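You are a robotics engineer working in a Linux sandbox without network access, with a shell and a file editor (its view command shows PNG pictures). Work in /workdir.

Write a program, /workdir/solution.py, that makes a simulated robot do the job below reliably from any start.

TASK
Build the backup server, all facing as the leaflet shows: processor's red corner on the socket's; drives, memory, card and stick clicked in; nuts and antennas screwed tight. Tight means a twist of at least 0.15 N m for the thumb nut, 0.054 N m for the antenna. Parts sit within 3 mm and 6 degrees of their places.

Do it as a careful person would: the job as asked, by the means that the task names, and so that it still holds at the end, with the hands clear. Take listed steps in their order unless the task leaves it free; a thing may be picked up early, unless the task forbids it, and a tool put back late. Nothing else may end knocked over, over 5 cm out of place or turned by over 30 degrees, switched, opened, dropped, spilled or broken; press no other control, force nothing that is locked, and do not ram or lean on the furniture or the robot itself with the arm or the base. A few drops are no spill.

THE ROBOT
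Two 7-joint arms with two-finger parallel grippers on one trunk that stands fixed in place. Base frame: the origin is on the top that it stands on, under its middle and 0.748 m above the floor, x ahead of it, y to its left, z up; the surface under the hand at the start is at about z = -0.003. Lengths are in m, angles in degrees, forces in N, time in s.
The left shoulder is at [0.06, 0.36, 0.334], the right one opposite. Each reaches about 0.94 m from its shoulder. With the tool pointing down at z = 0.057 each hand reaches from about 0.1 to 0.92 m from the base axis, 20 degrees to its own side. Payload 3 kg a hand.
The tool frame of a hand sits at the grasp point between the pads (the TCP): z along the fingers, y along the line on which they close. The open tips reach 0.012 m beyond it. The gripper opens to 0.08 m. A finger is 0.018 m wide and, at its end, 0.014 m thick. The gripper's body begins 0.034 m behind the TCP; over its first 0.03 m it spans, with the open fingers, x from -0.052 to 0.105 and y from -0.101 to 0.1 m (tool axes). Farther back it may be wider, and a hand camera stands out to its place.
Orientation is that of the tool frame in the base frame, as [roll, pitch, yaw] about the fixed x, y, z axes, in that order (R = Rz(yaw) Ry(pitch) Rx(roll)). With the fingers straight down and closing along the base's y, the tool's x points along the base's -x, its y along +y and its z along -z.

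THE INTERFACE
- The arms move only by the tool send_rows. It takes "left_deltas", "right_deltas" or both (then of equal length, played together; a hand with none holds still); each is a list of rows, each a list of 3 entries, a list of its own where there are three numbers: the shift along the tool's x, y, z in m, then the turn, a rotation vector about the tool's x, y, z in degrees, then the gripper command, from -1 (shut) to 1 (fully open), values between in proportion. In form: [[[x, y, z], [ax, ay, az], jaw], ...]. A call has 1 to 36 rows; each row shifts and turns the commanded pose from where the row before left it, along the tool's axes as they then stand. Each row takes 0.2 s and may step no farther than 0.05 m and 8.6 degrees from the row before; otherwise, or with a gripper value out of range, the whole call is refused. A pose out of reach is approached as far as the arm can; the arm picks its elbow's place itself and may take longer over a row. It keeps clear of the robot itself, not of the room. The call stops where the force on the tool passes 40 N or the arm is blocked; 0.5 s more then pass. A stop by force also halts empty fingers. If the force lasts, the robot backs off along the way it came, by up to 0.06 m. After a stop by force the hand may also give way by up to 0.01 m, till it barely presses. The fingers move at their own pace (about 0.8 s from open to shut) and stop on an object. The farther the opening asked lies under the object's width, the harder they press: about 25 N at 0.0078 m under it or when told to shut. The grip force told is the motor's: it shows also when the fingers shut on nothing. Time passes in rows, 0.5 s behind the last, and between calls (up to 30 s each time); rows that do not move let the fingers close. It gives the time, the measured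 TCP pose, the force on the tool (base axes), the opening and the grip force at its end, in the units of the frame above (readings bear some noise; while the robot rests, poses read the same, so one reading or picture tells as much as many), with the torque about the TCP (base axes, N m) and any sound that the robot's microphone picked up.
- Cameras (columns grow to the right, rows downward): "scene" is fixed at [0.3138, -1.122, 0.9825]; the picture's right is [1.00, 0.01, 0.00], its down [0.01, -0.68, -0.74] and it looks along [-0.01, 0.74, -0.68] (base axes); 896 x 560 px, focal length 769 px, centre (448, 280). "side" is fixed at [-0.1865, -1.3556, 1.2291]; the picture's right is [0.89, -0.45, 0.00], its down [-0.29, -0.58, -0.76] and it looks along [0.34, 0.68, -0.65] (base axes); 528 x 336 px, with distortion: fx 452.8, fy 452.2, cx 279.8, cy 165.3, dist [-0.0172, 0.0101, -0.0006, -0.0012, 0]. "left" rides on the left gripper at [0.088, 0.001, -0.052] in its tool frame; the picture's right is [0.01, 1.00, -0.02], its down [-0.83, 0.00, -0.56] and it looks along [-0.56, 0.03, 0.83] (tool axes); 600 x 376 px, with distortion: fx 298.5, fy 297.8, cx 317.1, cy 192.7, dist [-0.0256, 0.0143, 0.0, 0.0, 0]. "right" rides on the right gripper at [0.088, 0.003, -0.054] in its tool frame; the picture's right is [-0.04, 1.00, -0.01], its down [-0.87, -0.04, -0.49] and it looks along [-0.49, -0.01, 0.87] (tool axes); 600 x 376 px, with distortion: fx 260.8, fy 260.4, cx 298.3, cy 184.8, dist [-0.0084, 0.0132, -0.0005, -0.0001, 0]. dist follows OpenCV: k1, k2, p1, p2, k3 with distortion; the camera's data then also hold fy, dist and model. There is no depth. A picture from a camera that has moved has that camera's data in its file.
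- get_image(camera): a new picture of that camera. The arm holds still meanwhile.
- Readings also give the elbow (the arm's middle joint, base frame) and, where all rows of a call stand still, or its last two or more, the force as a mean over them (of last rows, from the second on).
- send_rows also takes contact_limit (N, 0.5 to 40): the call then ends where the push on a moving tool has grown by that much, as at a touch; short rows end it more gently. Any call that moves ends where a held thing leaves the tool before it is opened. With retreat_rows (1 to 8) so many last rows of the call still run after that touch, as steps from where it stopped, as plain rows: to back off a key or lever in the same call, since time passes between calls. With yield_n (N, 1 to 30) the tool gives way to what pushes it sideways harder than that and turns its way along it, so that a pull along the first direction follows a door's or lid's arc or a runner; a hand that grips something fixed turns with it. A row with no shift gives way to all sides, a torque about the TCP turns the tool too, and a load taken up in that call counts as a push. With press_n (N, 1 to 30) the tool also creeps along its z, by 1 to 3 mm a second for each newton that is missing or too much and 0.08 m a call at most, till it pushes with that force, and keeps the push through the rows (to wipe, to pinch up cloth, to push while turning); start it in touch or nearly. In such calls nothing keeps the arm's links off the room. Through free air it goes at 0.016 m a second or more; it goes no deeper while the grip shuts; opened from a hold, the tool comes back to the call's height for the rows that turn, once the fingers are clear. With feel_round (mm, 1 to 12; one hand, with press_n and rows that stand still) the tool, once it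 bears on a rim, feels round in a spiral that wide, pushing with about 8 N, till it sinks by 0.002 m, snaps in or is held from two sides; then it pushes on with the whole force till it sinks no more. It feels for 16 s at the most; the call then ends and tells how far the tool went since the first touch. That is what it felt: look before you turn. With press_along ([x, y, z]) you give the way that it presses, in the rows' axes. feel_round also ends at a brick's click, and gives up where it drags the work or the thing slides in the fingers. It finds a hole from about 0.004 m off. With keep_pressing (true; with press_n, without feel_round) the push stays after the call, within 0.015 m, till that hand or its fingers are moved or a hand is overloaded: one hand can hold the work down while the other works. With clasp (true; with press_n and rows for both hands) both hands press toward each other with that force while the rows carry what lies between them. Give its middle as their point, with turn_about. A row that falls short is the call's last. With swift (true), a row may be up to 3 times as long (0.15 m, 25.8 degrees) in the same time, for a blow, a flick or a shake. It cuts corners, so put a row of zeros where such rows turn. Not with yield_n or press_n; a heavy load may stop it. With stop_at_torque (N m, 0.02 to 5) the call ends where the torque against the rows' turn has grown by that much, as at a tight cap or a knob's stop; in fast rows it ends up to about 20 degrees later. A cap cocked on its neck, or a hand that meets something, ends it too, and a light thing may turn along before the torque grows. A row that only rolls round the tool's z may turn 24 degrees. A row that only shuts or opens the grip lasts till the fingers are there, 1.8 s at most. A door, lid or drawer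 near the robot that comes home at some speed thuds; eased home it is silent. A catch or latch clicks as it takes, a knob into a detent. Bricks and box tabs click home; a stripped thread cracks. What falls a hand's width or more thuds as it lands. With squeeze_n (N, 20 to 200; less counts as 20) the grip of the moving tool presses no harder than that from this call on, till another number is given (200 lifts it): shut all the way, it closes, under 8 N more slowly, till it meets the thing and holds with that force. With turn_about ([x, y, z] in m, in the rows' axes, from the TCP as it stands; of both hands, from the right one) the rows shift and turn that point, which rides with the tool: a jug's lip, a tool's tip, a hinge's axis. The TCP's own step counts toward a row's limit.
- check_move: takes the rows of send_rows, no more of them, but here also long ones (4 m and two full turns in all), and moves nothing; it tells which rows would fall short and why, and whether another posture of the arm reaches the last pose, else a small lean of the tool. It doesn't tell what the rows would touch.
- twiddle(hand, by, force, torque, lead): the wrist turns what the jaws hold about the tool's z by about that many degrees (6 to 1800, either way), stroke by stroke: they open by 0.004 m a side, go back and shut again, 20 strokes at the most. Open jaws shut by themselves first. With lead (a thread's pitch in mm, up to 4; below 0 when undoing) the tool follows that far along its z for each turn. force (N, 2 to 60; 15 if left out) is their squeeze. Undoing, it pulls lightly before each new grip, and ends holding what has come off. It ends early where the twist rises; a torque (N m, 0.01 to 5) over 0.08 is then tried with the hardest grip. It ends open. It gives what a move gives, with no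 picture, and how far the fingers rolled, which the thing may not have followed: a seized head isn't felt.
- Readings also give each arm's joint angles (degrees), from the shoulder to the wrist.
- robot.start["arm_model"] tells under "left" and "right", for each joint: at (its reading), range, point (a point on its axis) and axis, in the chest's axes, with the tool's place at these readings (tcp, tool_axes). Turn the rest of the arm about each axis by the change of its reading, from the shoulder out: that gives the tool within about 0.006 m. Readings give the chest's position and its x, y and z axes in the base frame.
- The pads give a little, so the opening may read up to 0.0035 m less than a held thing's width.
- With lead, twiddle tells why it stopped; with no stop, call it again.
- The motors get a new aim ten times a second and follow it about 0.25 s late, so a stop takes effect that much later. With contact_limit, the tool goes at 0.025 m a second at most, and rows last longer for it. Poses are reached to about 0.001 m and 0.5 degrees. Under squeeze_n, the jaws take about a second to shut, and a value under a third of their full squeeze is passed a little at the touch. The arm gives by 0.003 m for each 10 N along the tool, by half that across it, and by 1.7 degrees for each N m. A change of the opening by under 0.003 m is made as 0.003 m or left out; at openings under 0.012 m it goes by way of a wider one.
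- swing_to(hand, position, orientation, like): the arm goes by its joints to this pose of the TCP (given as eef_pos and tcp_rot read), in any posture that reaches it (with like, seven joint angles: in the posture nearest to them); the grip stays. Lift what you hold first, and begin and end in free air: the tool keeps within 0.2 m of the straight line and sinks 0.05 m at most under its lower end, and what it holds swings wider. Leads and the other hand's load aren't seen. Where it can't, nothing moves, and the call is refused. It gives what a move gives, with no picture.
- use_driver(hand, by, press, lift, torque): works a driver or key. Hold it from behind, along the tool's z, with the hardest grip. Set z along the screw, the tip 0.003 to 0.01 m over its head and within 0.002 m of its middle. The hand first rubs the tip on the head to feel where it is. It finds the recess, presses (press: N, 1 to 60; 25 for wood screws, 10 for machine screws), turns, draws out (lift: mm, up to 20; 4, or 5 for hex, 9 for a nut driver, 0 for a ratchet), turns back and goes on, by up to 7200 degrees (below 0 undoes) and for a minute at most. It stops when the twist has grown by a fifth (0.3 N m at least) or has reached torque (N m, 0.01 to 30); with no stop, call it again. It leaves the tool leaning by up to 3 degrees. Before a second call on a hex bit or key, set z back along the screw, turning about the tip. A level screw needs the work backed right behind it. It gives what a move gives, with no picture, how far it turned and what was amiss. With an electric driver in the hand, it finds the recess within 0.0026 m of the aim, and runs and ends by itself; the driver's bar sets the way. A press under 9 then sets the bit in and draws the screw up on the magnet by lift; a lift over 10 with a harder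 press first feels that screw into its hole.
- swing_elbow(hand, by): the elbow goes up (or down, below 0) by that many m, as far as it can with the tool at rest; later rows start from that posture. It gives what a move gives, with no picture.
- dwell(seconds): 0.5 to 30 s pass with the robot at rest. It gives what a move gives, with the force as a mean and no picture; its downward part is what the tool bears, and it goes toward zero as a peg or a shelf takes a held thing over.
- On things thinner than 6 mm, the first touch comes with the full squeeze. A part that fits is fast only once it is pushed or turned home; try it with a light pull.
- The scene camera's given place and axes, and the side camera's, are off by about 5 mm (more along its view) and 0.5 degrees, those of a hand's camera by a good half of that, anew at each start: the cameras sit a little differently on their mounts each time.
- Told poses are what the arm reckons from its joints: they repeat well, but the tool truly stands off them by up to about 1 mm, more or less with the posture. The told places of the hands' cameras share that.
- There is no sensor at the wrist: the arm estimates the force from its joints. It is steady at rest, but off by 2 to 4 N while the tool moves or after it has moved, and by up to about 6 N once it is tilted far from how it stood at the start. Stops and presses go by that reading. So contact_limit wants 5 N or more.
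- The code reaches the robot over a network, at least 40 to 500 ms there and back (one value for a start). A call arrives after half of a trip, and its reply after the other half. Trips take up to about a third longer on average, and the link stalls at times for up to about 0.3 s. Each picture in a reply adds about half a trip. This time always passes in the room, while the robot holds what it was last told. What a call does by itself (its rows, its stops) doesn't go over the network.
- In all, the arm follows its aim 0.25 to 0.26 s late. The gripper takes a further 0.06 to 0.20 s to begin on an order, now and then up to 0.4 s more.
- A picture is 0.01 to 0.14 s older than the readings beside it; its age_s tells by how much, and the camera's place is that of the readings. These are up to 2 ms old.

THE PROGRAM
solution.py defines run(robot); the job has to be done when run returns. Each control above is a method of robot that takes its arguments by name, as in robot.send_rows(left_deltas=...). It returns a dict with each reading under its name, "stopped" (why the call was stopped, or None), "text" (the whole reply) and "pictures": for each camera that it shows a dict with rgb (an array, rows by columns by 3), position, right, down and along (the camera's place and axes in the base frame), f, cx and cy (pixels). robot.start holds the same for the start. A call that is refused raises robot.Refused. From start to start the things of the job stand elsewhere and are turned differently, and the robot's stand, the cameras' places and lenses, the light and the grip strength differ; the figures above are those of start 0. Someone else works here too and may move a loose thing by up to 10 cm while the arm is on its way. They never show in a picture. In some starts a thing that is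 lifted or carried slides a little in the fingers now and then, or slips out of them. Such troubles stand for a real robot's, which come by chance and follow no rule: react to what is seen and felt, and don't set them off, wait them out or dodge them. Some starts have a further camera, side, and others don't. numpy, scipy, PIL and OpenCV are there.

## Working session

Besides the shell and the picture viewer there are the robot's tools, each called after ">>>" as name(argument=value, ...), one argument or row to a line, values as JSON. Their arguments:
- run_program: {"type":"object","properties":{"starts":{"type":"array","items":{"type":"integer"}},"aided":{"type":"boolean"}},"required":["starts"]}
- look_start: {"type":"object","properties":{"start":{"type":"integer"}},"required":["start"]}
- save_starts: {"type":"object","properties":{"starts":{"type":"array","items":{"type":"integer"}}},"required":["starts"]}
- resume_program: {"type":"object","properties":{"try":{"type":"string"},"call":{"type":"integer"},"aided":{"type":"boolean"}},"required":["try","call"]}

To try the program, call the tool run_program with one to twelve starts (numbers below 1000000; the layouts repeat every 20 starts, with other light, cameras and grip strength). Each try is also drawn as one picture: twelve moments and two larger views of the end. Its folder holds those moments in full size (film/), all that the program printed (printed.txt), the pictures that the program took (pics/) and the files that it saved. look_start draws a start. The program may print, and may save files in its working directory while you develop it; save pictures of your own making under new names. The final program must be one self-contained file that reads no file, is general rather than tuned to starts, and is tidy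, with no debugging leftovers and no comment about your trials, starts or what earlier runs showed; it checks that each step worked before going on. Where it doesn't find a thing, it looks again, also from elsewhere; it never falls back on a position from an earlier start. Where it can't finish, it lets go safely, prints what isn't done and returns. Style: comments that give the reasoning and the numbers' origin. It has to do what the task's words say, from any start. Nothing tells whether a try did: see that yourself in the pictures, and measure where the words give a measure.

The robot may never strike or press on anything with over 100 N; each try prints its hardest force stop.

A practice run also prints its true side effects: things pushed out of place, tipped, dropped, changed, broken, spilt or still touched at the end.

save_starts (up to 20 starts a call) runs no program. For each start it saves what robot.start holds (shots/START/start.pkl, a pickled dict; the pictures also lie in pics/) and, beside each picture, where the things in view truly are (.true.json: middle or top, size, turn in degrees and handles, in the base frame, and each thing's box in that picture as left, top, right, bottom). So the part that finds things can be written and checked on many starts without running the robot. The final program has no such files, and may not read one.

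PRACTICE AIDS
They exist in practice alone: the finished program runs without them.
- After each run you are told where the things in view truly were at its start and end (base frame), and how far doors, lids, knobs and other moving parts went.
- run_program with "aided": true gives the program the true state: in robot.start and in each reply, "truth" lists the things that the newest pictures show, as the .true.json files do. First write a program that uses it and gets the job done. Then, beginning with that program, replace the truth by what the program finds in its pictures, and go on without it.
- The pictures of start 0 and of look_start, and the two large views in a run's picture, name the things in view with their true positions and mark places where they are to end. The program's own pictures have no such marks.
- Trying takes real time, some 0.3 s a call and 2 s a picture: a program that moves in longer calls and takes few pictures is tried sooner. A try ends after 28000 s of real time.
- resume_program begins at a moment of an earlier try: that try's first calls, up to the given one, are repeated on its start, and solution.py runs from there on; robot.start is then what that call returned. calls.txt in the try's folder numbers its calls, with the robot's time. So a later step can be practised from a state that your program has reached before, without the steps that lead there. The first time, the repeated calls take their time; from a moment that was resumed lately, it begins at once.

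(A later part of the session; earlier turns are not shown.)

```bash
cd /workdir && ls src dev && wc -l src/* && cat src/60_job.py
```

```text
dev:
base0.py
build.sh
calc.py
calt.py
casev.py
chk.py
ck.sh
closeups.py
cm.py
crops.py
dcase.py
dr.py
drop.py
dropset.py
dropv.py
dry.py
e1.py
e10.py
e11.py
e12.py
e13.py
e14.py
e15.py
e16.py
e17.py
e2.py
e3.py
e4.py
e5.py
e6.py
e7.py
e8.py
e9.py
ed.py
ent.py
fal.py
fb2.py
fitboard.py
fitparts.py
geo.py
held.py
heldset.py
heldt.py
heldv.py
hp.py
ik.py
jn.py
l.sh
lg.sh
lib.py
lifts.py
log.py
lr.sh
mont.py
moves.py
pmap.py
pool_board.py
probes.py
pushes.py
raw.py
rec.py
rect.py
rep_find.py
replay.py
scenes.py
slides.py
srv.py
stand.py
strokes.py
surveys.py
sv.py
t.py
t2.py
t_cal.py
t_col.py
t_face.py
t_find.py
t_leaf.py
t_near.py
t_plan.py
tr.py
trk.py
txt.py
vis0.py
where.py

src:
10_head.py
20_geom.py
30_models.py
40_vision.py
45_find.py
46_fallen.py
48_scene.py
50_arm.py
55_grip.py
60_job.py
     7 src/10_head.py
   212 src/20_geom.py
   140 src/30_models.py
   244 src/40_vision.py
   192 src/45_find.py
   137 src/46_fallen.py
   195 src/48_scene.py
   258 src/50_arm.py
   199 src/55_grip.py
   796 src/60_job.py
  2380 total

# ---------------------------------------------------------------------------------------------
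# The job
# ---------------------------------------------------------------------------------------------

CLEAR_HEIGHT = 155          # over the tallest thing (an antenna on the server), wherever it may stand
GENTLE_STEP = 10            # a row's length near things: 50 mm/s, at which a late stop stays under 100 N
SLIDE = 13                  # a part may hang that much lower than it was taken, and still be held
ATTEMPTS = 18


class Job:
    def __init__(self, robot):
        self.arms = [Arm(robot, 'left'), Arm(robot, 'right')]
        self.scene = Scene([arm.shoulder for arm in self.arms])
        self.working = None         # the one arm that is over the table
        self.grip = None            # while a part is in the hand
        self.taken_from = None

    # Getting about -----------------------------------------------------------------------------

    def park(self, arm):
        """Take the hand aside, and turn the narrow side of the shoulder to the work."""
        if apart(arm.aim, arm.aside).max() > 5:
            arm.follow(arm.route(arm.aim, arm.aside, arm.aside[2, 3]))
        arm.swing(arm.aside, arm.posture(arm.aside, -45 * arm.side))

    def use(self, arm):
        """The hands do not keep clear of each other by themselves, so one works at a time."""
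        if arm is not self.working:
            if self.working is not None:
                self.park(self.working)
            arm.swing(arm.aside)
            self.working = arm

    def arms_in_turn(self):
        return sorted(self.arms, key=lambda arm: arm is not self.working)

    def moving(self, arm, pose, grip):
        """The hand at that pose, with what it carries."""
        if grip is None:
            return arm.hand(pose, arm.opening)
        return arm.hand(pose, grip.width) + [grip.part.body.at(pose @ inverse(grip.hold))]

    def clear_height(self, arm, pose, grip):
        """The height of the tool at which it and its load pass over everything but the leaflet."""
        return CLEAR_HEIGHT + pose[2, 3] - min(body.bottom for body in self.moving(arm, pose, grip))

    def way(self, arm, start, end, grip=None):
        """The lowest way that keeps 12 mm from everything, or else the one that keeps farthest."""
        def room(pose):
            return self.scene.room(self.moving(arm, pose, grip), grip and grip.part)

        def ways():
            if length((end - start)[:2, 3]) < 120:
                yield [], arm.route(start, end), []
                lowest = max(start[2, 3], end[2, 3])
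            else:
                lowest = max(self.clear_height(arm, pose, grip) for pose in (start, end))
            for height, straight in itertools.product(lowest + np.array([0, 40, 90, 150, 220]), (0, 50)):
                a, b = (shift(z=np.clip(height - pose[2, 3], 0, straight)) @ pose for pose in (start, end))
                yield [a] * bool(straight), arm.route(a, b, height), [end] * bool(straight)

        tried, enough = [], min(12, room(start) - 0.5, room(end) - 0.5)
        for up, across, down in ways():
            tried.append((up + across + down, min(map(room, across))))
            if tried[-1][1] > enough:
                break
        if best(tried)[1] < min(enough, 5): log('  TIGHT WAY', round(best(tried)[1], 1), round(enough, 1)) #dev
        return best(tried)[0]

    def go(self, arm, pose, step=ROW_SHIFT):
        self.use(arm)
        arm.move(self.way(arm, arm.aim, pose, self.grip), step)

    def untwist(self, onwards=None):
        """Swing into the plain posture, and on to over a further pose, high enough for the 50 mm that a swing may sink.

        Led by rows towards its shoulder or away from it, an arm twists, and from there it does not get far.
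        """
        arm, twisted = self.working, abs(self.working.joints[2]) > 50 or abs(self.working.joints[4]) > 70
        for more in (50, 120, 190) if twisted or onwards is not None else ():
            height = self.clear_height(arm, arm.aim, self.grip) + more
            here, there = (arm.eased(shift(z=max(height - pose[2, 3], 0)) @ pose)
                           for pose in (arm.aim, arm.aim if onwards is None else onwards))
            if all(self.scene.room(self.moving(arm, pose, self.grip), self.grip and self.grip.part) > 40
                   for pose in arm.route(here, there)[::-2]):
                before = np.round(arm.joints) #dev
                arm.follow(self.way(arm, arm.aim, here, self.grip), 3 * GENTLE_STEP)
                for pose in [here] * bool(twisted) + [there] * (onwards is not None):
                    arm.swing(pose)
                log('  untwist', more, before, np.round(arm.joints), quiet=abs(arm.joints[2]) < 50) #dev
                return

    def look_from(self, arm, poses):
        """A list with the picture from the first of the poses that is free and in reach, if any is."""
        self.use(arm)
        free = (pose for pose in poses if abs(arm.twist(pose)) < 155
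                and self.scene.room(self.moving(arm, pose, self.grip), self.grip and self.grip.part) > 18)
        for pose in itertools.islice(free, 10):
            way = self.way(arm, arm.aim, pose, self.grip)
            if arm.reaches(way):
                arm.follow(way)
                return [self.look(arm)]
        log('  no viewpoint') #dev
        return []

    # Looking -----------------------------------------------------------------------------------

    def look(self, arm):
        view = arm.look()
        if self.grip is not None:
            self.grip.part.body = self.grip.part.body.at(arm.pose @ inverse(self.grip.hold))
            view.load = [self.grip.part.body]
        return view

    def sweep(self, arm, xs, ys):
        """Pictures from over a grid of places; higher ahead, where the leaflet stands 260 mm tall."""
        places = [(x, y) for row, y in enumerate(ys) for x in xs[::-1 if row % 2 else 1]]
        return [view for x, y in places for view in self.look_from(
            arm, (arm.viewpoint(np.array([x, y, max(340, 200 + 0.45 * x)]), 0, 0, (380 - x) / 20 - more)
                  for more in (0, 15, 30)))]

    def sweep_table(self):
        return [view for arm in self.arms_in_turn()
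                for view in self.sweep(arm, (230, 370, 490), arm.side * np.array([440, 270, 100]))]

    def views_round(self, arm, middle, nearer=0):
        """Pictures of a place from above and from all round it."""
        bearing, views = np.degrees(np.arctan2(*(middle - arm.shoulder)[1::-1])), []
        for twist, slant, distance in ((0, 0, 280), (75, 20, 260), (-10, 38, 240), (-90, 20, 260), (-175, 40, 240)):
            views += self.look_from(arm, (arm.viewpoint(middle, distance - nearer + more, bearing + arm.side * twist,
                                                        slant + (30 - slant) * more / 100) for more in (0, 40, 80)))
        return views

    def survey(self):
        """Find the server, measure the cameras' mounts on it, and find the parts."""
        scene = self.scene
        views = self.sweep_table()
        scene.server = find_server(views)
        leaflet = find_leaflet(views, scene.server.pose[2, 3])
        scene.fixed.append(leaflet.at(shift(x=-5) @ leaflet.pose))      # it is known no better than that
        near = [view for arm in self.arms_in_turn() for view in self.views_round(arm, scene.server.middle)]
        around = near + [view for view in views if view.sees(scene.server.corners).mean() > 0.9]
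        # A picture that is first laid on the wrong edges comes right once the others have shown the mounts' errors.
        for ways in (leeway(4, 8, 0.3, 1.5), leeway(4, 4, 0.2, 1), leeway(2, 2, 0.1, 0.4)):
            scene.server = calibrate(scene.server, around, ways)
        scene.table = scene.server.pose[2, 3]
        balance(scene.server, around)
        log('server', six(scene.server.pose), scene.server.scale, len(around), 'leaflet', six(leaflet.pose)); dump_cal(self) #dev
        scene.ground, scene.first_server = find_ground(views, scene.server), scene.server
        scene.find_parts(views)
        scene.first_backdrops = [scene.backdrop(view) for view in views + near]

    def look_for(self, part, views, area):
        """Find a lost part in the pictures. Where they leave a doubt, look at the likeliest places from nearer."""
        scene, kind, asked = self.scene, part.kind, []
        if views:
            self.track_server(sorted(views, key=lambda view: view.sees(scene.server.corners).mean())[-4:])
        dump_case(self, part, views, area) #dev
        found = scene.search_anew(kind, views, area)
        hints = [(body.middle, merit) for body, merit in found]
        if part.was_lost:
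            hints.append((np.r_[part.last_seen[:2], scene.table + HOLDER_TOP], 0.45))
        for place, merit in sorted(hints, key=lambda hint: -hint[1]):
            if best(found)[1] < SURE and len(asked) < 3 and all(length(place - other) > 50 for other in asked):
                log('  closer', round(merit, 2), place.round()) #dev
                asked.append(place)
                near = self.views_round(self.arms[int(place[1] < 0)], place, 50)
                shown = near + sorted(views, key=lambda view: length(view.eye - place))[:6 - len(near)]
                dump_case(self, part, shown, area_round(place, kind.shape.radius + 50)) #dev
                found = [pair for pair in found if length(pair[0].middle - place) > 30]
                found += scene.search_anew(kind, shown, area_round(place, kind.shape.radius + 50))
                views = views + near
        body, merit = best(found)
        if merit > LIKELY:
            part.body = faced(kind, body, views, scene.bodies(), True)
            scene.note_seat(part)
        log('  found', kind.name, round(merit, 2), 'SEAT' * (part.seat is not None), body and (np.array(body.note), six(body.pose), true_error(part, body))) #dev

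    def look_again(self, part):
        """Look for a part round the place where it was last, and then over the whole table."""
        if part.was_lost:
            x, y = np.clip(part.last_seen[0], 260, 440), part.last_seen[1]
            views = self.sweep(self.arms[int(y < 0)], (x - 70, x + 70), (y - 90, y, y + 90))
            self.look_for(part, views, area_round(part.last_seen, 220))
        if part.body is None:
            self.look_for(part, self.sweep_table(), WORK_AREA)
        if part.body is None:
            raise Trouble('it is nowhere to be seen')

    def close_views(self, grip, leaving=False):
        """Two near pictures of a part: one from about where the grip comes, one at a wide angle to it."""
        arm, tool, views = grip.arm, grip.tool, []
        arm.opening = WIDEST
        aims = [tool, arm.eased(tool_pose(tool[:3, 3], heading_of(tool)), 0.8)]
        aims = aims[:1] if apart(*aims)[1] < 4 else aims
        for angles in [(80, -80, 55, -55, 115, -115), (0, 20, -20, 180)][::-1 if leaving else 1]:
            poses = [(0.5 * back + 0.4 * abs(abs(angle) - angles[0]), aim @ turn(z=angle) @ shift(z=-back))
                     for aim in aims for angle in angles for back in (65, 100, 135, 175)]
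            poses.sort(key=lambda pair: pair[0] + arm.effort(pair[1]))
            views += self.look_from(arm, (pose for _, pose in poses))
        return self.broadside_views(grip, views) + views

    def broadside_views(self, grip, views):
        """A further picture of a plate's face, if those given do not tell its front from its back."""
        arm, kind, body, others = grip.arm, grip.part.kind, grip.part.body, self.scene.bodies(grip.part)
        if kind not in (CARD, DRIVE) or lean_of(body.pose) > 20 or self.scene.other_hand or abs(
                front_shown(kind, body, views, others) - front_shown(kind, body.spun(180), views, others)) > 0.2:
            return []
        log('  broadside', quiet=True) #dev
        poses = [arm.viewpoint(body.world(kind.front[0]).mean(0), distance, yaw_of(body.pose) + side + aside, slant)
                 for distance in (190, 260) for side in (90, -90) for aside in (0, 30, -30) for slant in (35, 45)]
        return self.look_from(arm, sorted(poses, key=arm.effort))

    def track_server(self, views):
        """Follow the server's small shifts. False if the last picture does not show it where it was."""
        scene, held = self.scene, self.grip and self.grip.part
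        before, fits = scene.server.at(shift(z=scene.table - scene.server.pose[2, 3]) @ scene.server.pose), []
        for doubt in (0.3, 1.5):
            scene.put_server(before)
            scene.put_server(fit(before, views, leeway(doubt, 0.1, 0, 0.4 * doubt), scene.bodies(before, held), 150)[0])
            leap = length(scene.server.corners - before.corners).max() > 2      # less likely than a false fit
            fits.append((scene.server, scene.support(views[-1], held) - 0.08 * leap))
        server, score = best(fits)
        log('  server', len(views), six(inverse(before.pose) @ server.pose), [round(f[1], 2) for f in fits], quiet=score > .42 and apart(before.pose, server.pose).max() < 1.5) #dev
        scene.put_server(server if score > 0.35 else before)
        return score > 0.35

    def find_server_again(self, arm):
        scene = self.scene
        x, y = np.clip(scene.server.middle[0], 280, 400), scene.server.middle[1]
        views = self.sweep(arm, (x - 70, x + 70), (y - 110, y + 110, y))
        server = scene.server.at(find_server(views).pose)
        server.pose[2, 3] = scene.table
        fits = []
        for start in (scene.server, server):
            scene.put_server(start)
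            fits.append(fit(start, views, leeway(4, 0.1, 0, 2), scene.bodies(start, self.grip and self.grip.part), 200))
        scene.put_server(best(fits)[0])
        log('  SERVER AGAIN', six(scene.server.pose), [round(f[1], 2) for f in fits]) #dev

    def measure_near(self, part, views):
< truncated lines 354-634 >
...rouble('the server is not where it was')
                self.go(arm, self.over_seat(height), step)

    def enter(self, tries):
        """Get the part into the mouth of its seat. False if it has not gone in at so many tries.

        The play is some 0.3 mm a side, and camera and arm are good to 0.5 mm. So the part is set down
        lightly, and where it bears on the rim it is lifted and set down a little beside, in the order
        of a sunflower's seeds. Nothing is dragged over the rim.
        """
        grip, arm, kind = self.grip, self.grip.arm, self.grip.part.kind
        rim = expected = (kind.rim - kind.floor) * self.scene.server.scale
        self.bring(rim)
        seed, height, probes, depth = 0, rim + SLIDE, [], 0.55 * kind.mouth
        notes = [] #dev
        for count in range(tries):
            beside = 0.45 * np.sqrt(seed) * np.array([np.cos(2.4 * count), np.sin(2.4 * count)])
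            if probes and min(probes)[0] < rim - depth:         # as the rim has turned out, that one was in
                beside, probes = min(probes)[1:], []
            arm.move([shift(z=max(height, rim) + 4 - self.off_seat()[2, 3]) @ arm.pose,
                      self.over_seat(max(height, rim) + 4, beside)], 4)
            arm.feel_to(self.over_seat(rim - min(kind.mouth + 0.8, 4.5), beside), 1.6, 14)
            height = self.off_seat()[2, 3]
            notes.append(np.r_[self.off_seat()[:2, 3], height - expected].round(1)) #dev
            if height < rim - depth or 'snap' in arm.heard:
                log('  entered', len(notes), *notes[:-1][:2], notes[-1], quiet=len(notes) < 3) #dev
                grip.hold = shift(*self.off_seat()[:2, 3], rim - expected) @ grip.hold
                grip.part.seat, grip.part.turned = grip.seat, 0
                return True
            probes.append((height, *beside))
            seed = 0 if height > rim + 1.5 else seed + 1
            rim = max(rim, height)                              # the part may have slid down in the fingers
        log('  not entered', *notes[:4], true_error(grip.part, grip.part.body.at(arm.pose @ inverse(grip.hold)))) #dev
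        return False

    def lower(self):
        """Lower the part in its seat till it bears."""
        for height, step in ((10, 4), (-1.5, 1.6)):
            if self.off_seat()[2, 3] > height + 2:
                self.grip.arm.feel_to(shift(z=height - self.off_seat()[2, 3]) @ self.grip.arm.aim, step, 12)

    def push_home(self):
        """Push no harder than it takes: catches want 5 to 25 N. True if it feels and sounds like home."""
        arm, kind = self.grip.arm, self.grip.part.kind
        hardest, stalled, snapped = 32 if kind.clicks else 20 if kind is CELL else 0, 0, 0
        notes = [] #dev
        for _ in range(30):
            height, force = self.off_seat()[2, 3], arm.force
            snapped += 'snap' in arm.heard                      # it takes up to 2 mm before the part is down
            home = snapped > 2 or height < 0.8 and (snapped > 0 or not kind.clicks)
            stalled = stalled + 1 if length(force) > max(hardest, 12) else 0
            notes.append((round(height, 1), round(force[2]))) #dev
            bears = (arm.pose - arm.aim)[2, 3] > 1.2 and force[2] > 4
            if bears and (home or not hardest) or stalled > 3 or height < -5:       # the last: it slides in the fingers
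                break
            # A millimetre more is 3 to 6 N. The arm bends aside under a push; 0.1 mm a newton undoes most of that.
            aside = 0.1 * (force[:2] - force[:2].clip(-2, 2))
            arm.lean_on(shift(*aside, 0 if stalled else -1) @ arm.aim)
        log('  pushed', len(notes), *notes[:-1][-2:], notes[-1], force[:2], six(self.off_seat()), arm.heard, quiet=len(notes) < 12 and abs(height) < 1.2) #dev
        arm.lean_on(shift(z=(arm.pose - arm.aim)[2, 3] - 0.3) @ arm.aim)
        return home and abs(height) < 1.5 and kind is not PROCESSOR     # its socket is too shallow to go by feel

    def widest_stroke(self):
        """The pose from which the wrist has room for the widest stroke round the screwed part, and its angle."""
        arm, grip = self.grip.arm, self.grip
        now = arm.twist(arm.aim)
        for first, angle in [*((first, 180) for first in (90, 130, 50)),
                             *((first, 90) for first in (45, 90, 0, 135, -45)), (now + 20, 40)]:
            twists = np.r_[np.linspace(now, first, 12), np.linspace(first, first - angle, 12)]
            poses = [arm.aim @ turn(z=now - twist) for twist in twists]
            if all(self.scene.room(arm.hand(pose, grip.width + 9), grip.part) > 2 for pose in poses) and arm.reaches(poses):
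                break
        log('  stroke', round(first), angle, round(now), quiet=angle == 180) #dev
        return poses[11], angle

    def wind_back(self, start, opening):
        """Each stroke starts from the same place, or the light server would be walked over the table."""
        arm = self.grip.arm
        arm.set_jaws(opening)
        arm.roll(arm.twist(arm.aim) - arm.twist(start))
        arm.move([shift(z=(arm.aim - start)[2, 3] - min(self.off_seat()[2, 3] + 1, 0)) @ start])

    def run_down(self, start, angle):
        """Screw the part on till shortly before it bears."""
        arm, part = self.grip.arm, self.grip.part
        while part.turned + angle / 2 < part.kind.thread * part.body.scale:
            self.wind_back(start, self.grip.width + 9 if part.turned else 0)    # held till its thread has caught
            arm.set_jaws(0)
            if arm.width < self.grip.width / 2:
                raise Trouble('it has left its thread')
            arm.roll(angle, PITCH)
            part.turned += angle
        show(self, 'run down') #dev

    def tighten(self, start, angle):
        """Turn on till the twist has twice reached two thirds more than asked for: the arm only estimates it.

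        True if the part first ran on freely, as it does on a thread that has been met squarely.
        """
        arm, asked = self.grip.arm, self.grip.part.kind.tight
        torque, reached, rolled = asked * 5 / 3, 0, 0
        while rolled < 3000 and torque > 1.1 * asked:
            self.wind_back(start, self.grip.width + 9)
            arm.unfold_wrist()
            stopped = arm.call('twiddle', hand=arm.name, by=min(angle, 120), force=60, lead=PITCH, torque=torque)
            show(self, 'twiddle') #dev
            if not stopped:
                reached, rolled = 0, rolled + min(angle, 120)
            elif 'torque asked for' in stopped:
                reached += 1
            elif 'slip' in stopped:                             # a weak grip does not get that far
                torque *= 0.9
            else:
                raise Trouble(stopped)
            if reached == 2:
                return rolled > 0
        raise Trouble('it did not come tight')

    def let_go(self):
        grip, arm, part = self.grip, self.grip.arm, self.grip.part
        part.body = part.body.at(arm.pose @ inverse(grip.hold))
        if part.seat is not None:
            part.seat = grip.seat @ shift(z=max(self.off_seat()[2, 3], 0))
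            self.scene.put_server(self.scene.server)
        self.grip = None
        arm.set_jaws(grip.width + 6)
        arm.rise(length(grip.lift) + 25)

    def inspect(self, grip):
        """See from two sides how the part sits. True if it is inside the task's 3 mm and 6 degrees."""
        part, scene, kind = grip.part, self.scene, grip.part.kind
        views = self.close_views(grip, leaving=True)
        if not self.track_server(views):
            self.find_server_again(grip.arm)
            views = self.close_views(grip)
        home, others = part.body.at(scene.server.pose @ grip.seat), scene.bodies(part)
        snapped = 'snap' in grip.arm.heard                      # which it does only if it faces the right way
        starts = [body if snapped else faced(kind, body, views, others, part.was_lost) for body in (home, part.body)]
        close, loose = (best(fit(body, views, ways, others) for body in starts)
                        for ways in (leeway(0.4, 0.4, 0.3, 0.5), leeway(1, 2, 2, 1)))
        seen, score = loose if loose[1] > close[1] + 0.08 else close      # a loose fit always finds a little more
        off, angle = seen.middle - home.middle, lean_of(seen.pose) if kind.tight else apart(seen.pose, home.pose)[1]
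        log('  seated', off.round(1), round(angle, 1), round(score, 2), 'true', true_error(part, home), quiet=length(off) < 1.2 and angle < 2 and score > .4 and true_error.size < 1.5) #dev
        is_home = length(off) < 2.5 and angle < (6 if kind.clicks else 4.5)     # a plate leans by its slot's play
        cocked = kind.clicks and not snapped and abs(seen.pose[2, 0]) * kind.shape.high[0] > 1.5    # an end rides on the rim
        if score < 0.25:
            part.lose()
        elif not cocked and (is_home or (kind.clicks or kind.tight) and length(off[:2]) < 3 and angle < 20):
            part.seat = grip.seat @ shift(z=max(off[2], 0))
            scene.put_server(scene.server)
            return is_home
        else:
            part.body, part.seat = seen, None       # it is lifted and set in anew
        return False

    def put_down(self):
        """Set the held part down level in the open, turned so that the hand has room."""
        scene, grip, arm = self.scene, self.grip, self.grip.arm
        body = scene.settled(grip.part.body.at(self.taken_from))
        body = body.at(shift(*scene.open_place(arm.shoulder, grip.part) - body.middle[:2], scene.table - body.bottom) @ body.pose)
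        log('  open place', body.middle.round()) #dev
        tool = min((body.spun(angle).pose @ grip.hold for angle in range(0, 360, 30)), key=lambda tool: arm.effort(tool)
                   - 10 * scene.room(self.moving(arm, shift(z=MAT) @ tool, grip), grip.part))
        self.go(arm, shift(z=HOLDER_TOP + 5) @ tool, 2 * GENTLE_STEP)
        arm.feel_to(shift(z=-2) @ tool, 2, 10)
        self.let_go()

    # The whole ---------------------------------------------------------------------------------

    def install(self, part, seats, loosely):
        again = part.seat is not None
        if self.grip is None:
            (self.take_in_seat if again else self.take)(part, seats)
        if not again:
            self.untwist()
            if self.grip.seat is None:
                self.hand_over(seats)
            if not (self.enter(13) or self.enter(32)):          # these cover 1.6 and 2.5 mm around the aim
                self.put_down()
                raise Trouble('it does not enter its seat')
        grip, kind = self.grip, part.kind
        self.lower()
        if kind.tight and lean_of(grip.arm.aim) < 178.5:        # it waits on its post for an upright hand
            self.let_go()
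            return self.install(part, seats, loosely)
        if kind.tight:
            self.push_home()
            stroke = self.widest_stroke()
            self.run_down(*stroke)
            sure = loosely or self.tighten(*stroke)
        else:
            sure = loosely or self.push_home()
        self.let_go()
        if not sure and not (self.inspect(grip) and (again or 'snap' in grip.arm.heard or not kind.clicks)):
            raise Trouble('it is not home')
        if not loosely:
            part.seat, part.home = grip.seat, True
            self.scene.put_server(self.scene.server)

    def recover(self):
        """After a trouble, get the hand into free air and find out what has become of its part."""
        arm, grip = self.working, self.grip
        if arm is None:
            return
        arm.follow([arm.pose])
        if grip is not None and grip.part.seat is None and arm.width < grip.width / 2:
            grip.part.body, self.grip = grip.part.body.at(arm.pose @ inverse(grip.hold)), None
            grip.part.lose()
        if self.grip is not None and grip.part.seat is not None:
            self.let_go()
            self.inspect(grip)
        elif arm.aim[2, 3] < CLEAR_HEIGHT:
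            if self.grip is None:
                arm.set_jaws(max(arm.opening, arm.width + 6))
            arm.rise(40)

    def fill(self, kind, place, loosely=False):
        """Get a part of that kind home at the place. The one nearest to the robot goes first, while there is room."""
        scene, part, held = self.scene, None, 0
        seats = [scene.seat(kind, place, angle) for angle in range(0, 360, kind.period)]
        for attempt in range(ATTEMPTS):
            try:
                if attempt:
                    self.recover()
                    held = held + 1 if self.grip else 0
                    if held == 2 or held and self.grip.part is not part:
                        self.put_down()
                free = [other for other in scene.parts if other.kind is kind and (other.seat is None or other.sits_at(place))]
                part = min(free, key=lambda other: (other.seat is None, other.passed_over, other is not part,
                                                    other.body.middle[0] if other.body else 0))
                log('==', kind.name, part.body and part.body.middle.round(), '%ds' % REC.t) #dev
                return self.install(part, seats, loosely)
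            except Trouble as trouble:
                why = trouble
                log('  TROUBLE', str(trouble)[:80]) #dev
            except Exception: log(__import__('traceback').format_exc()[-700:]); why = 'CRASH'; break #dev
        raise Trouble(f'{kind.name}: {why}')

    def build(self):
        """Do the leaflet's steps in their order."""
        for arm in self.arms:
            arm.follow([shift(z=max(340 - arm.aim[2, 3], 0)) @ arm.aim])
        for arm in sorted(self.arms, key=lambda arm: -arm.side * arm.aim[1, 3]):
            self.park(arm)
        self.survey()
        for kind in LEAFLET_ORDER:
            if kind is NUT:         # the fan overhangs the fins: one nut alone, once tight, would lever it up
                self.fill(kind, kind.places[-1], loosely=True)
            for place in kind.places:
                try: self.fill(kind, place); continue #dev
                except Trouble as trouble: log('GIVEN UP', trouble); self.leave_off(); continue #dev
                self.fill(kind, place)

    def leave_off(self):
        """Set down what is still in the hand, and take the hand away."""
        for step in (self.recover, lambda: self.grip and self.put_down(),
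                     lambda: self.working and self.park(self.working)):
            try:
                step()
            except Trouble as trouble:
                print('While leaving off:', trouble)


def run(robot):
    robot = start_log(robot) #dev
    job = Job(robot)
    try:
        job.build()
    except Trouble as trouble:
        print('Stopped:', trouble)
    job.leave_off()
    left = [part.kind.name for part in job.scene.parts if not part.home]
    print('Not done: ' + ', '.join(left) if left else 'The server is built.')
```

```bash
cd /workdir && sed -n 222,505p src/60_job.py
```

```text
            scene.put_server(fit(before, views, leeway(doubt, 0.1, 0, 0.4 * doubt), scene.bodies(before, held), 150)[0])
            leap = length(scene.server.corners - before.corners).max() > 2      # less likely than a false fit
            fits.append((scene.server, scene.support(views[-1], held) - 0.08 * leap))
        server, score = best(fits)
        log('  server', len(views), six(inverse(before.pose) @ server.pose), [round(f[1], 2) for f in fits], quiet=score > .42 and apart(before.pose, server.pose).max() < 1.5) #dev
        scene.put_server(server if score > 0.35 else before)
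        return score > 0.35

    def find_server_again(self, arm):
        scene = self.scene
        x, y = np.clip(scene.server.middle[0], 280, 400), scene.server.middle[1]
        views = self.sweep(arm, (x - 70, x + 70), (y - 110, y + 110, y))
        server = scene.server.at(find_server(views).pose)
        server.pose[2, 3] = scene.table
        fits = []
        for start in (scene.server, server):
            scene.put_server(start)
            fits.append(fit(start, views, leeway(4, 0.1, 0, 2), scene.bodies(start, self.grip and self.grip.part), 200))
        scene.put_server(best(fits)[0])
        log('  SERVER AGAIN', six(scene.server.pose), [round(f[1], 2) for f in fits]) #dev

    def measure_near(self, part, views):
        """The part as near pictures show it, or None if they do not show it where it was."""
        scene, kind, before = self.scene, part.kind, part.body
        others, area = scene.bodies(part), area_round(before.middle, before.shape.radius + 20)
        (body, score), enough = scene.measure(faced(kind, before, views, others), views, others, 1.2, True), 0.4
        for attitudes in (UPRIGHT, kind.fallen):
            for start, _ in scene.search(kind, views, area, others, attitudes):
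                if length(start.middle - before.middle) < 15:
                    other, enough = scene.measure(start, views, others, 1.2, True), 0.27    # its colour is there
                    body, score = other if other[1] > score + 0.02 else (body, score)
            if score > 0.45 and lean_of(before.pose) < 45:
                break
        self.note = round(score, 2), enough, round(lean_of(body.pose)) #dev
        if score < enough:
            return None
        if lean_of(body.pose) < 8:                              # it leans in its slot, and the fingers will right it
            body = scene.settled(body)
        alike = likenesses(kind, body) + likenesses(kind, body, kind in (CARD, DRIVE, CELL))
        as_planned = min(alike, key=lambda one: apart(one.pose, before.pose)[1])
        return faced(kind, as_planned, views, others, part.was_lost)

    def has_left(self, part, views):
        """Whether the pictures show enough of a part's place to tell that it is not there."""
        hiding = self.scene.bodies(part)
        if sum(edges.share.sum() for edges in edges_of(part.body, views, hiding, 1)) < 40:
            return False
        return fit(part.body, views, leeway(2, 5, 1, 3), hiding, 100)[1] < 0.25

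    def locate(self, part, views):
        """Measure a part in near pictures. False if it or a neighbour is not where it was."""
        scene, before = self.scene, part.body
        body = self.measure_near(part, views)
        part.body = body or before
        log('  located', len(views), six(inverse(before.pose) @ part.body.pose), *self.note, true_error(part), faced.note if part.kind.front else '', quiet=self.note[0] > .42 and true_error.size < 1.4 and len(views) > 1 and not self.note[2]) #dev
        gone = [other for other in scene.parts if other is not part and other.body and other.seat is None
                and other.body.gap(before) < 120 and self.has_left(other, views)] + [part] * (body is None)
        for other in gone:
            log('  MOVED', other.kind.name, true_error(other)) #dev
            (scene.refute if other is part else Part.lose)(other)
        for other in gone:
            if other.body is None:
                self.look_again(other)
        return not gone and (apart(before.pose, part.body.pose) < (12, 16)).all()

    # Taking a part -----------------------------------------------------------------------------

    def in_reach(self, grip, *onwards):
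        """Whether the arm can take the part where it is, and carry it to a further pose of the part."""
        arm = grip.arm
        self.use(arm)
        poses = arm.route(arm.aim, grip.tool, self.clear_height(arm, grip.tool, None))
        for pose in onwards:
            poses += arm.route(grip.tool, pose @ grip.hold, self.clear_height(arm, grip.tool, grip))
        return arm.reaches(poses)

    def takers(self, giving_arm, part, seats):
        arms = [arm for arm in self.arms if arm is not giving_arm]
        grips = sorted(grips_from_top(arms, part, seats, self.scene.server), key=lambda grip: grip.cost)
        cheapest = {}                                           # of the seats that one hold can go to
        for grip in grips:
            if grip.cost < 170 and grip.hold.tobytes() not in cheapest and fits_at_seat(grip, self.scene):
                cheapest[grip.hold.tobytes()] = grip
        return list(cheapest.values())

    def grip_to_seat(self, arms, part, seats):
        """The easiest grip that takes the part straight to one of the seats, if there is any."""
        scene, beyond = self.scene, set()
        grips = (grip for grip in with_room(grips_from_top(arms, part, seats, scene.server), scene)
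                 if (grip.arm, grip.hold.tobytes()) not in beyond and fits_at_seat(grip, scene))
        for grip in itertools.islice(grips, 60):
            log('  option', grip.note, grip.arm.name, 'w', round(grip.width), 'lean', round(180 - lean_of(grip.tool)), 'along', round(grip.hold[0, 3]), quiet=grip.note[0] < 70) #dev
            if not self.in_reach(grip):
                beyond.add((grip.arm, grip.hold.tobytes()))
            elif self.in_reach(grip, scene.server.pose @ grip.seat):
                return grip
        return None

    def grip_to_hand(self, arms, part, seats):
        """The easiest grip that takes the part to the other hand, if there is any."""
        takers = {arm: self.takers(arm, part, seats) for arm in arms}
        for grip in itertools.islice(with_room(grips_from_above(arms, part), self.scene), 120):
            if any(self.in_reach(grip, pose) for _, pose in meetings(grip, takers[grip.arm])[:2]):
                log('  pick', grip.note, grip.arm.name, 'w', round(grip.width), 'lean', round(180 - lean_of(grip.tool)), six(grip.hold)) #dev
                return grip
        return None

    def grip_to_table(self, arms, part):
        """Any grip at all: the part can be set down in the open, and taken anew there."""
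        grips = (grip for source in (grips_from_above, rough_grips)
                 for grip in itertools.islice(with_room(source(arms, part), self.scene), 30))
        grip = next(filter(self.in_reach, grips), None) #dev
        log('  to table', grip and (grip.note, round(grip.width), round(grip.overlap), six(grip.hold))); return grip #dev
        return next(filter(self.in_reach, grips), None)

    def drag(self, part):
        """Draw a part that lies against something away from it, under the shut fingers."""
        if part.seat is not None or any(stands_in(part.body, holder) for holder in self.scene.holders):
            return
        for arm, tool, way in itertools.islice(drags(self.arms, part, self.scene), 15):
            self.use(arm)
            if arm.reaches(arm.route(arm.aim, tool, self.clear_height(arm, tool, None)) + [shift(*way) @ tool]):
                log('  DRAG', way.round(), round(180 - lean_of(tool)), part.body.middle.round()) #dev
                part.dragged.append(part.body.middle + DRAG * unit(way))
                arm.set_jaws(0)
                self.go(arm, shift(z=HOVER) @ tool, GENTLE_STEP)
                arm.feel_to(shift(z=-3) @ tool, 1.6, 8)
                part.lose()
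                arm.lean_on(shift(z=-2) @ arm.pose)             # some 7 N, and less than a card is thick
                arm.follow([shift(*way) @ arm.aim], 4, free=False)
                raise Trouble('it had to be drawn into the open')

    def make_room(self, part):
        """The tall drives may keep the hands off a part. Stand one in a bay, to be clicked in when its turn comes."""
        drives = [other for other in self.scene.parts if other.kind is DRIVE]
        if part.kind is DRIVE or part.body.gap(self.scene.server) < 10 or not any(
                drive.body and drive.seat is None and length(drive.body.middle - part.body.middle) < 200 for drive in drives):
            return False
        log('  MAKE ROOM') #dev
        self.fill(DRIVE, self.scene.free_places(DRIVE)[-1], loosely=True)
        return True

    def choose(self, part, seats):
        while True:
            if part.body is None:
                self.look_again(part)
            self.untwist()
            if len(part.missed) > 2 * len(part.dragged) + 1:
                self.drag(part)
            arms = self.arms_in_turn()
            grip = self.grip_to_seat(arms, part, seats) if lean_of(part.body.pose) < 50 else None
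            if grip is None and part.seat is None:
                if lean_of(part.body.pose) < 8 and self.make_room(part):
                    continue
                grip = self.grip_to_hand(arms, part, seats)
                if grip is None and self.make_room(part):
                    continue
                grip = grip or self.grip_to_table(arms, part)
            if grip is None:
                part.passed_over += 1
                self.drag(part)
                raise Trouble('no hand gets at it')
            return grip

    def approach(self, grip):
        grip.arm.set_jaws(grip.opening)
        self.go(grip.arm, grip.hover, GENTLE_STEP)

    def close_on(self, grip):
        """From the hover, go over the part and shut the fingers."""
        arm, part = grip.arm, grip.part
        part.missed.append(grip.tips)                           # till it is known to have worked
        arm.feel_to(grip.tool, 4, 15)
        short, back = (arm.pose - grip.tool)[:3, 3], unit((grip.hover - grip.tool)[:3, 3])
        if length(np.cross(short, back)) > 2.5 or short @ back > max(2.5, 0.4 * grip.overlap):
            raise Trouble('the fingers do not get round it')
        if short @ back > 1.5:                                  # one stands on a holder or a mat's edge
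            arm.follow([shift(*0.7 * back) @ arm.pose], 2)
        hold = between_pads(inverse(part.body.pose) @ arm.pose, grip.hold)
        arm.set_jaws(0)
        log('  width', round(arm.width, 1), round(grip.width, 1), arm.reply[arm.name + '_grasp_force'], arm.force, quiet=abs(arm.width - grip.width + 1) < 1.5) #dev
        if not max(grip.width - 5, 0.9) < arm.width < grip.width + 2.5:         # the pads give by up to 3.5 mm
            if part.seat is not None and arm.width < grip.width / 2:
                self.scene.refute(part)
            raise Trouble('the fingers did not close on it')
        part.missed.pop()
        grip.hold, grip.width, self.grip, arm.heard = hold, arm.width, grip, ''

    def lift_out(self):
        """Draw the part out of its holder, twisting it to and fro: if it jammed, the light mat would come along."""
        arm, shape = self.grip.arm, self.grip.part.kind.shape
        twist = min(4.5, np.degrees(0.8 / shape.high[0]))       # its ends move by a little more than the slot's play
        steps = [(0, 0, 0.6 * row, 0, 0, twist * np.sin(row * np.pi / 3)) for row in range(1, 25)] + [(0, 0, 24, 0, 0, 0)]
        arm.move([nudged(arm.aim, np.array(step), self.grip.part.body.middle) for step in steps], 2.5)

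    def take_in_seat(self, part, seats):
        grip = self.choose(part, [min(seats, key=lambda seat: apart(seat, part.seat)[1])])
        self.approach(grip)
        if not self.track_server([grip.arm.look()]):
            self.find_server_again(grip.arm)
        self.approach(grip)
        self.close_on(grip)

    def take(self, part, seats):
        for _ in range(4):
            grip = self.choose(part, seats)
            if length(grip.arm.wrist(grip.tool)) < NEAREST + 20:
                self.untwist(grip.tool)
            views = self.close_views(grip)
            if not views or self.locate(part, views):
                break
        else:
            raise Trouble('its place stays in doubt')
        self.approach(grip)
        score = fit(part.body, [grip.arm.look()], leeway(0.7, 0.5, 1.5, 1), self.scene.bodies(part))[1]
        log('  pre', round(score, 2), true_error(part), quiet=score > .38 and true_error.size < 1.6) #dev
        if score < 0.3:                                         # someone may have moved it just now
            views = self.close_views(grip)
            if views and not self.locate(part, views):
                raise Trouble('it was moved')
            self.approach(grip)
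        self.close_on(grip)
        self.taken_from = part.body.pose
        self.lift_out()

    def hand_over(self, seats):
        """Hold the part out to the other hand, which looks at it and takes it by its top."""
        giver, scene = self.grip, self.scene
        part, other = giver.part, self.arms[giver.arm is self.arms[0]]
        other.swing(other.aside)
        for taker, pose in meetings(giver, self.takers(giver.arm, part, seats))[:12]:
            if all(grip.arm.reaches(grip.arm.route(grip.arm.aim, pose @ grip.hold, MEETING_PLACE[2] + 20))
                   for grip in (giver, taker)):
                break
        else:
            self.park(other)
            self.put_down()
            raise Trouble('no hand gets it to its seat')
        log('  meeting', round(taker.width), six(taker.hold), six(pose)) #dev
        self.go(giver.arm, pose @ giver.hold, 2 * GENTLE_STEP)
        part.body = part.body.at(giver.arm.pose @ inverse(giver.hold))
        self.grip, self.working, scene.other_hand = None, taker.arm, giver.hand(part.body.pose, giver.width)
        try:
            views = self.close_views(taker)
            body, score = fit(part.body, views, leeway_about(giver.tool, part.body, (2, 1, 2, 1, 4, 1)),
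                              scene.other_hand, 200)
            log('  offered', len(views), six(inverse(part.body.pose) @ body.pose), round(score, 2), true_error(part, body)) #dev
            if score < 0.25:
                raise Trouble('it is not seen in the fingers')
            part.body = faced(part.kind, body, views, scene.other_hand, True)       # its underside shows only now
            if apart(part.body.pose, body.pose)[1] > 45:
                turned = inverse(part.body.pose) @ body.pose
                giver.hold, giver.lift = turned @ giver.hold, turned[:3, :3] @ giver.lift
                self.taken_from = self.taken_from @ inverse(turned)
                raise Trouble('it is the other way round')
            self.approach(taker)
            self.close_on(taker)
        finally:
            keeper, leaver = (taker, giver) if self.grip else (giver, taker)
            self.grip, self.working, scene.other_hand = keeper, keeper.arm, []
            leaver.arm.set_jaws(leaver.width + 8)
            leaver.arm.follow([leaver.arm.aim @ shift(z=-110)], GENTLE_STEP)
            self.park(leaver.arm)

    # Putting it in -----------------------------------------------------------------------------

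    def over_seat(self, height, beside=(0, 0)):
        """The tool's pose with the part that far over its home."""
        return self.scene.server.pose @ self.grip.seat @ shift(*beside, height) @ self.grip.hold

    def off_seat(self):
        """Where the held part is, seen from its home."""
        return inverse(self.scene.server.pose @ self.grip.seat) @ self.grip.arm.pose @ inverse(self.grip.hold)

    def follow_slide(self, view):
        """See whether the held part has slid down or swivelled between the pads, and if so allow for it."""
        grip, body, tool = self.grip, self.grip.part.body, self.grip.arm.pose
        if grip.part.kind in (PROCESSOR, CELL) or grip.part.kind.clicks and grip.width < 12:
            return                                              # too little shows; that is left to touch
        view.load, pads = [], tool @ shift(z=TIP - min(grip.overlap, 18) / 2)
        still = fit(body, [view], leeway_about(pads, body, (0.4,) * 6), [self.scene.server])[1]
        slid, score = best(fit(lower, [view], leeway_about(pads, lower, (1, 0.4, 2, 0.3, 5, 0.3)), [self.scene.server], 150)
                           for lower in (body.at(shift(z=-down) @ body.pose) for down in (1, 5, 9, 13)))
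        log('  held', round(still, 2), round(score, 2), six(inverse(body.pose) @ slid.pose), true_error(grip.part), quiet=score < still + .12 and true_error.size < 2) #dev
```

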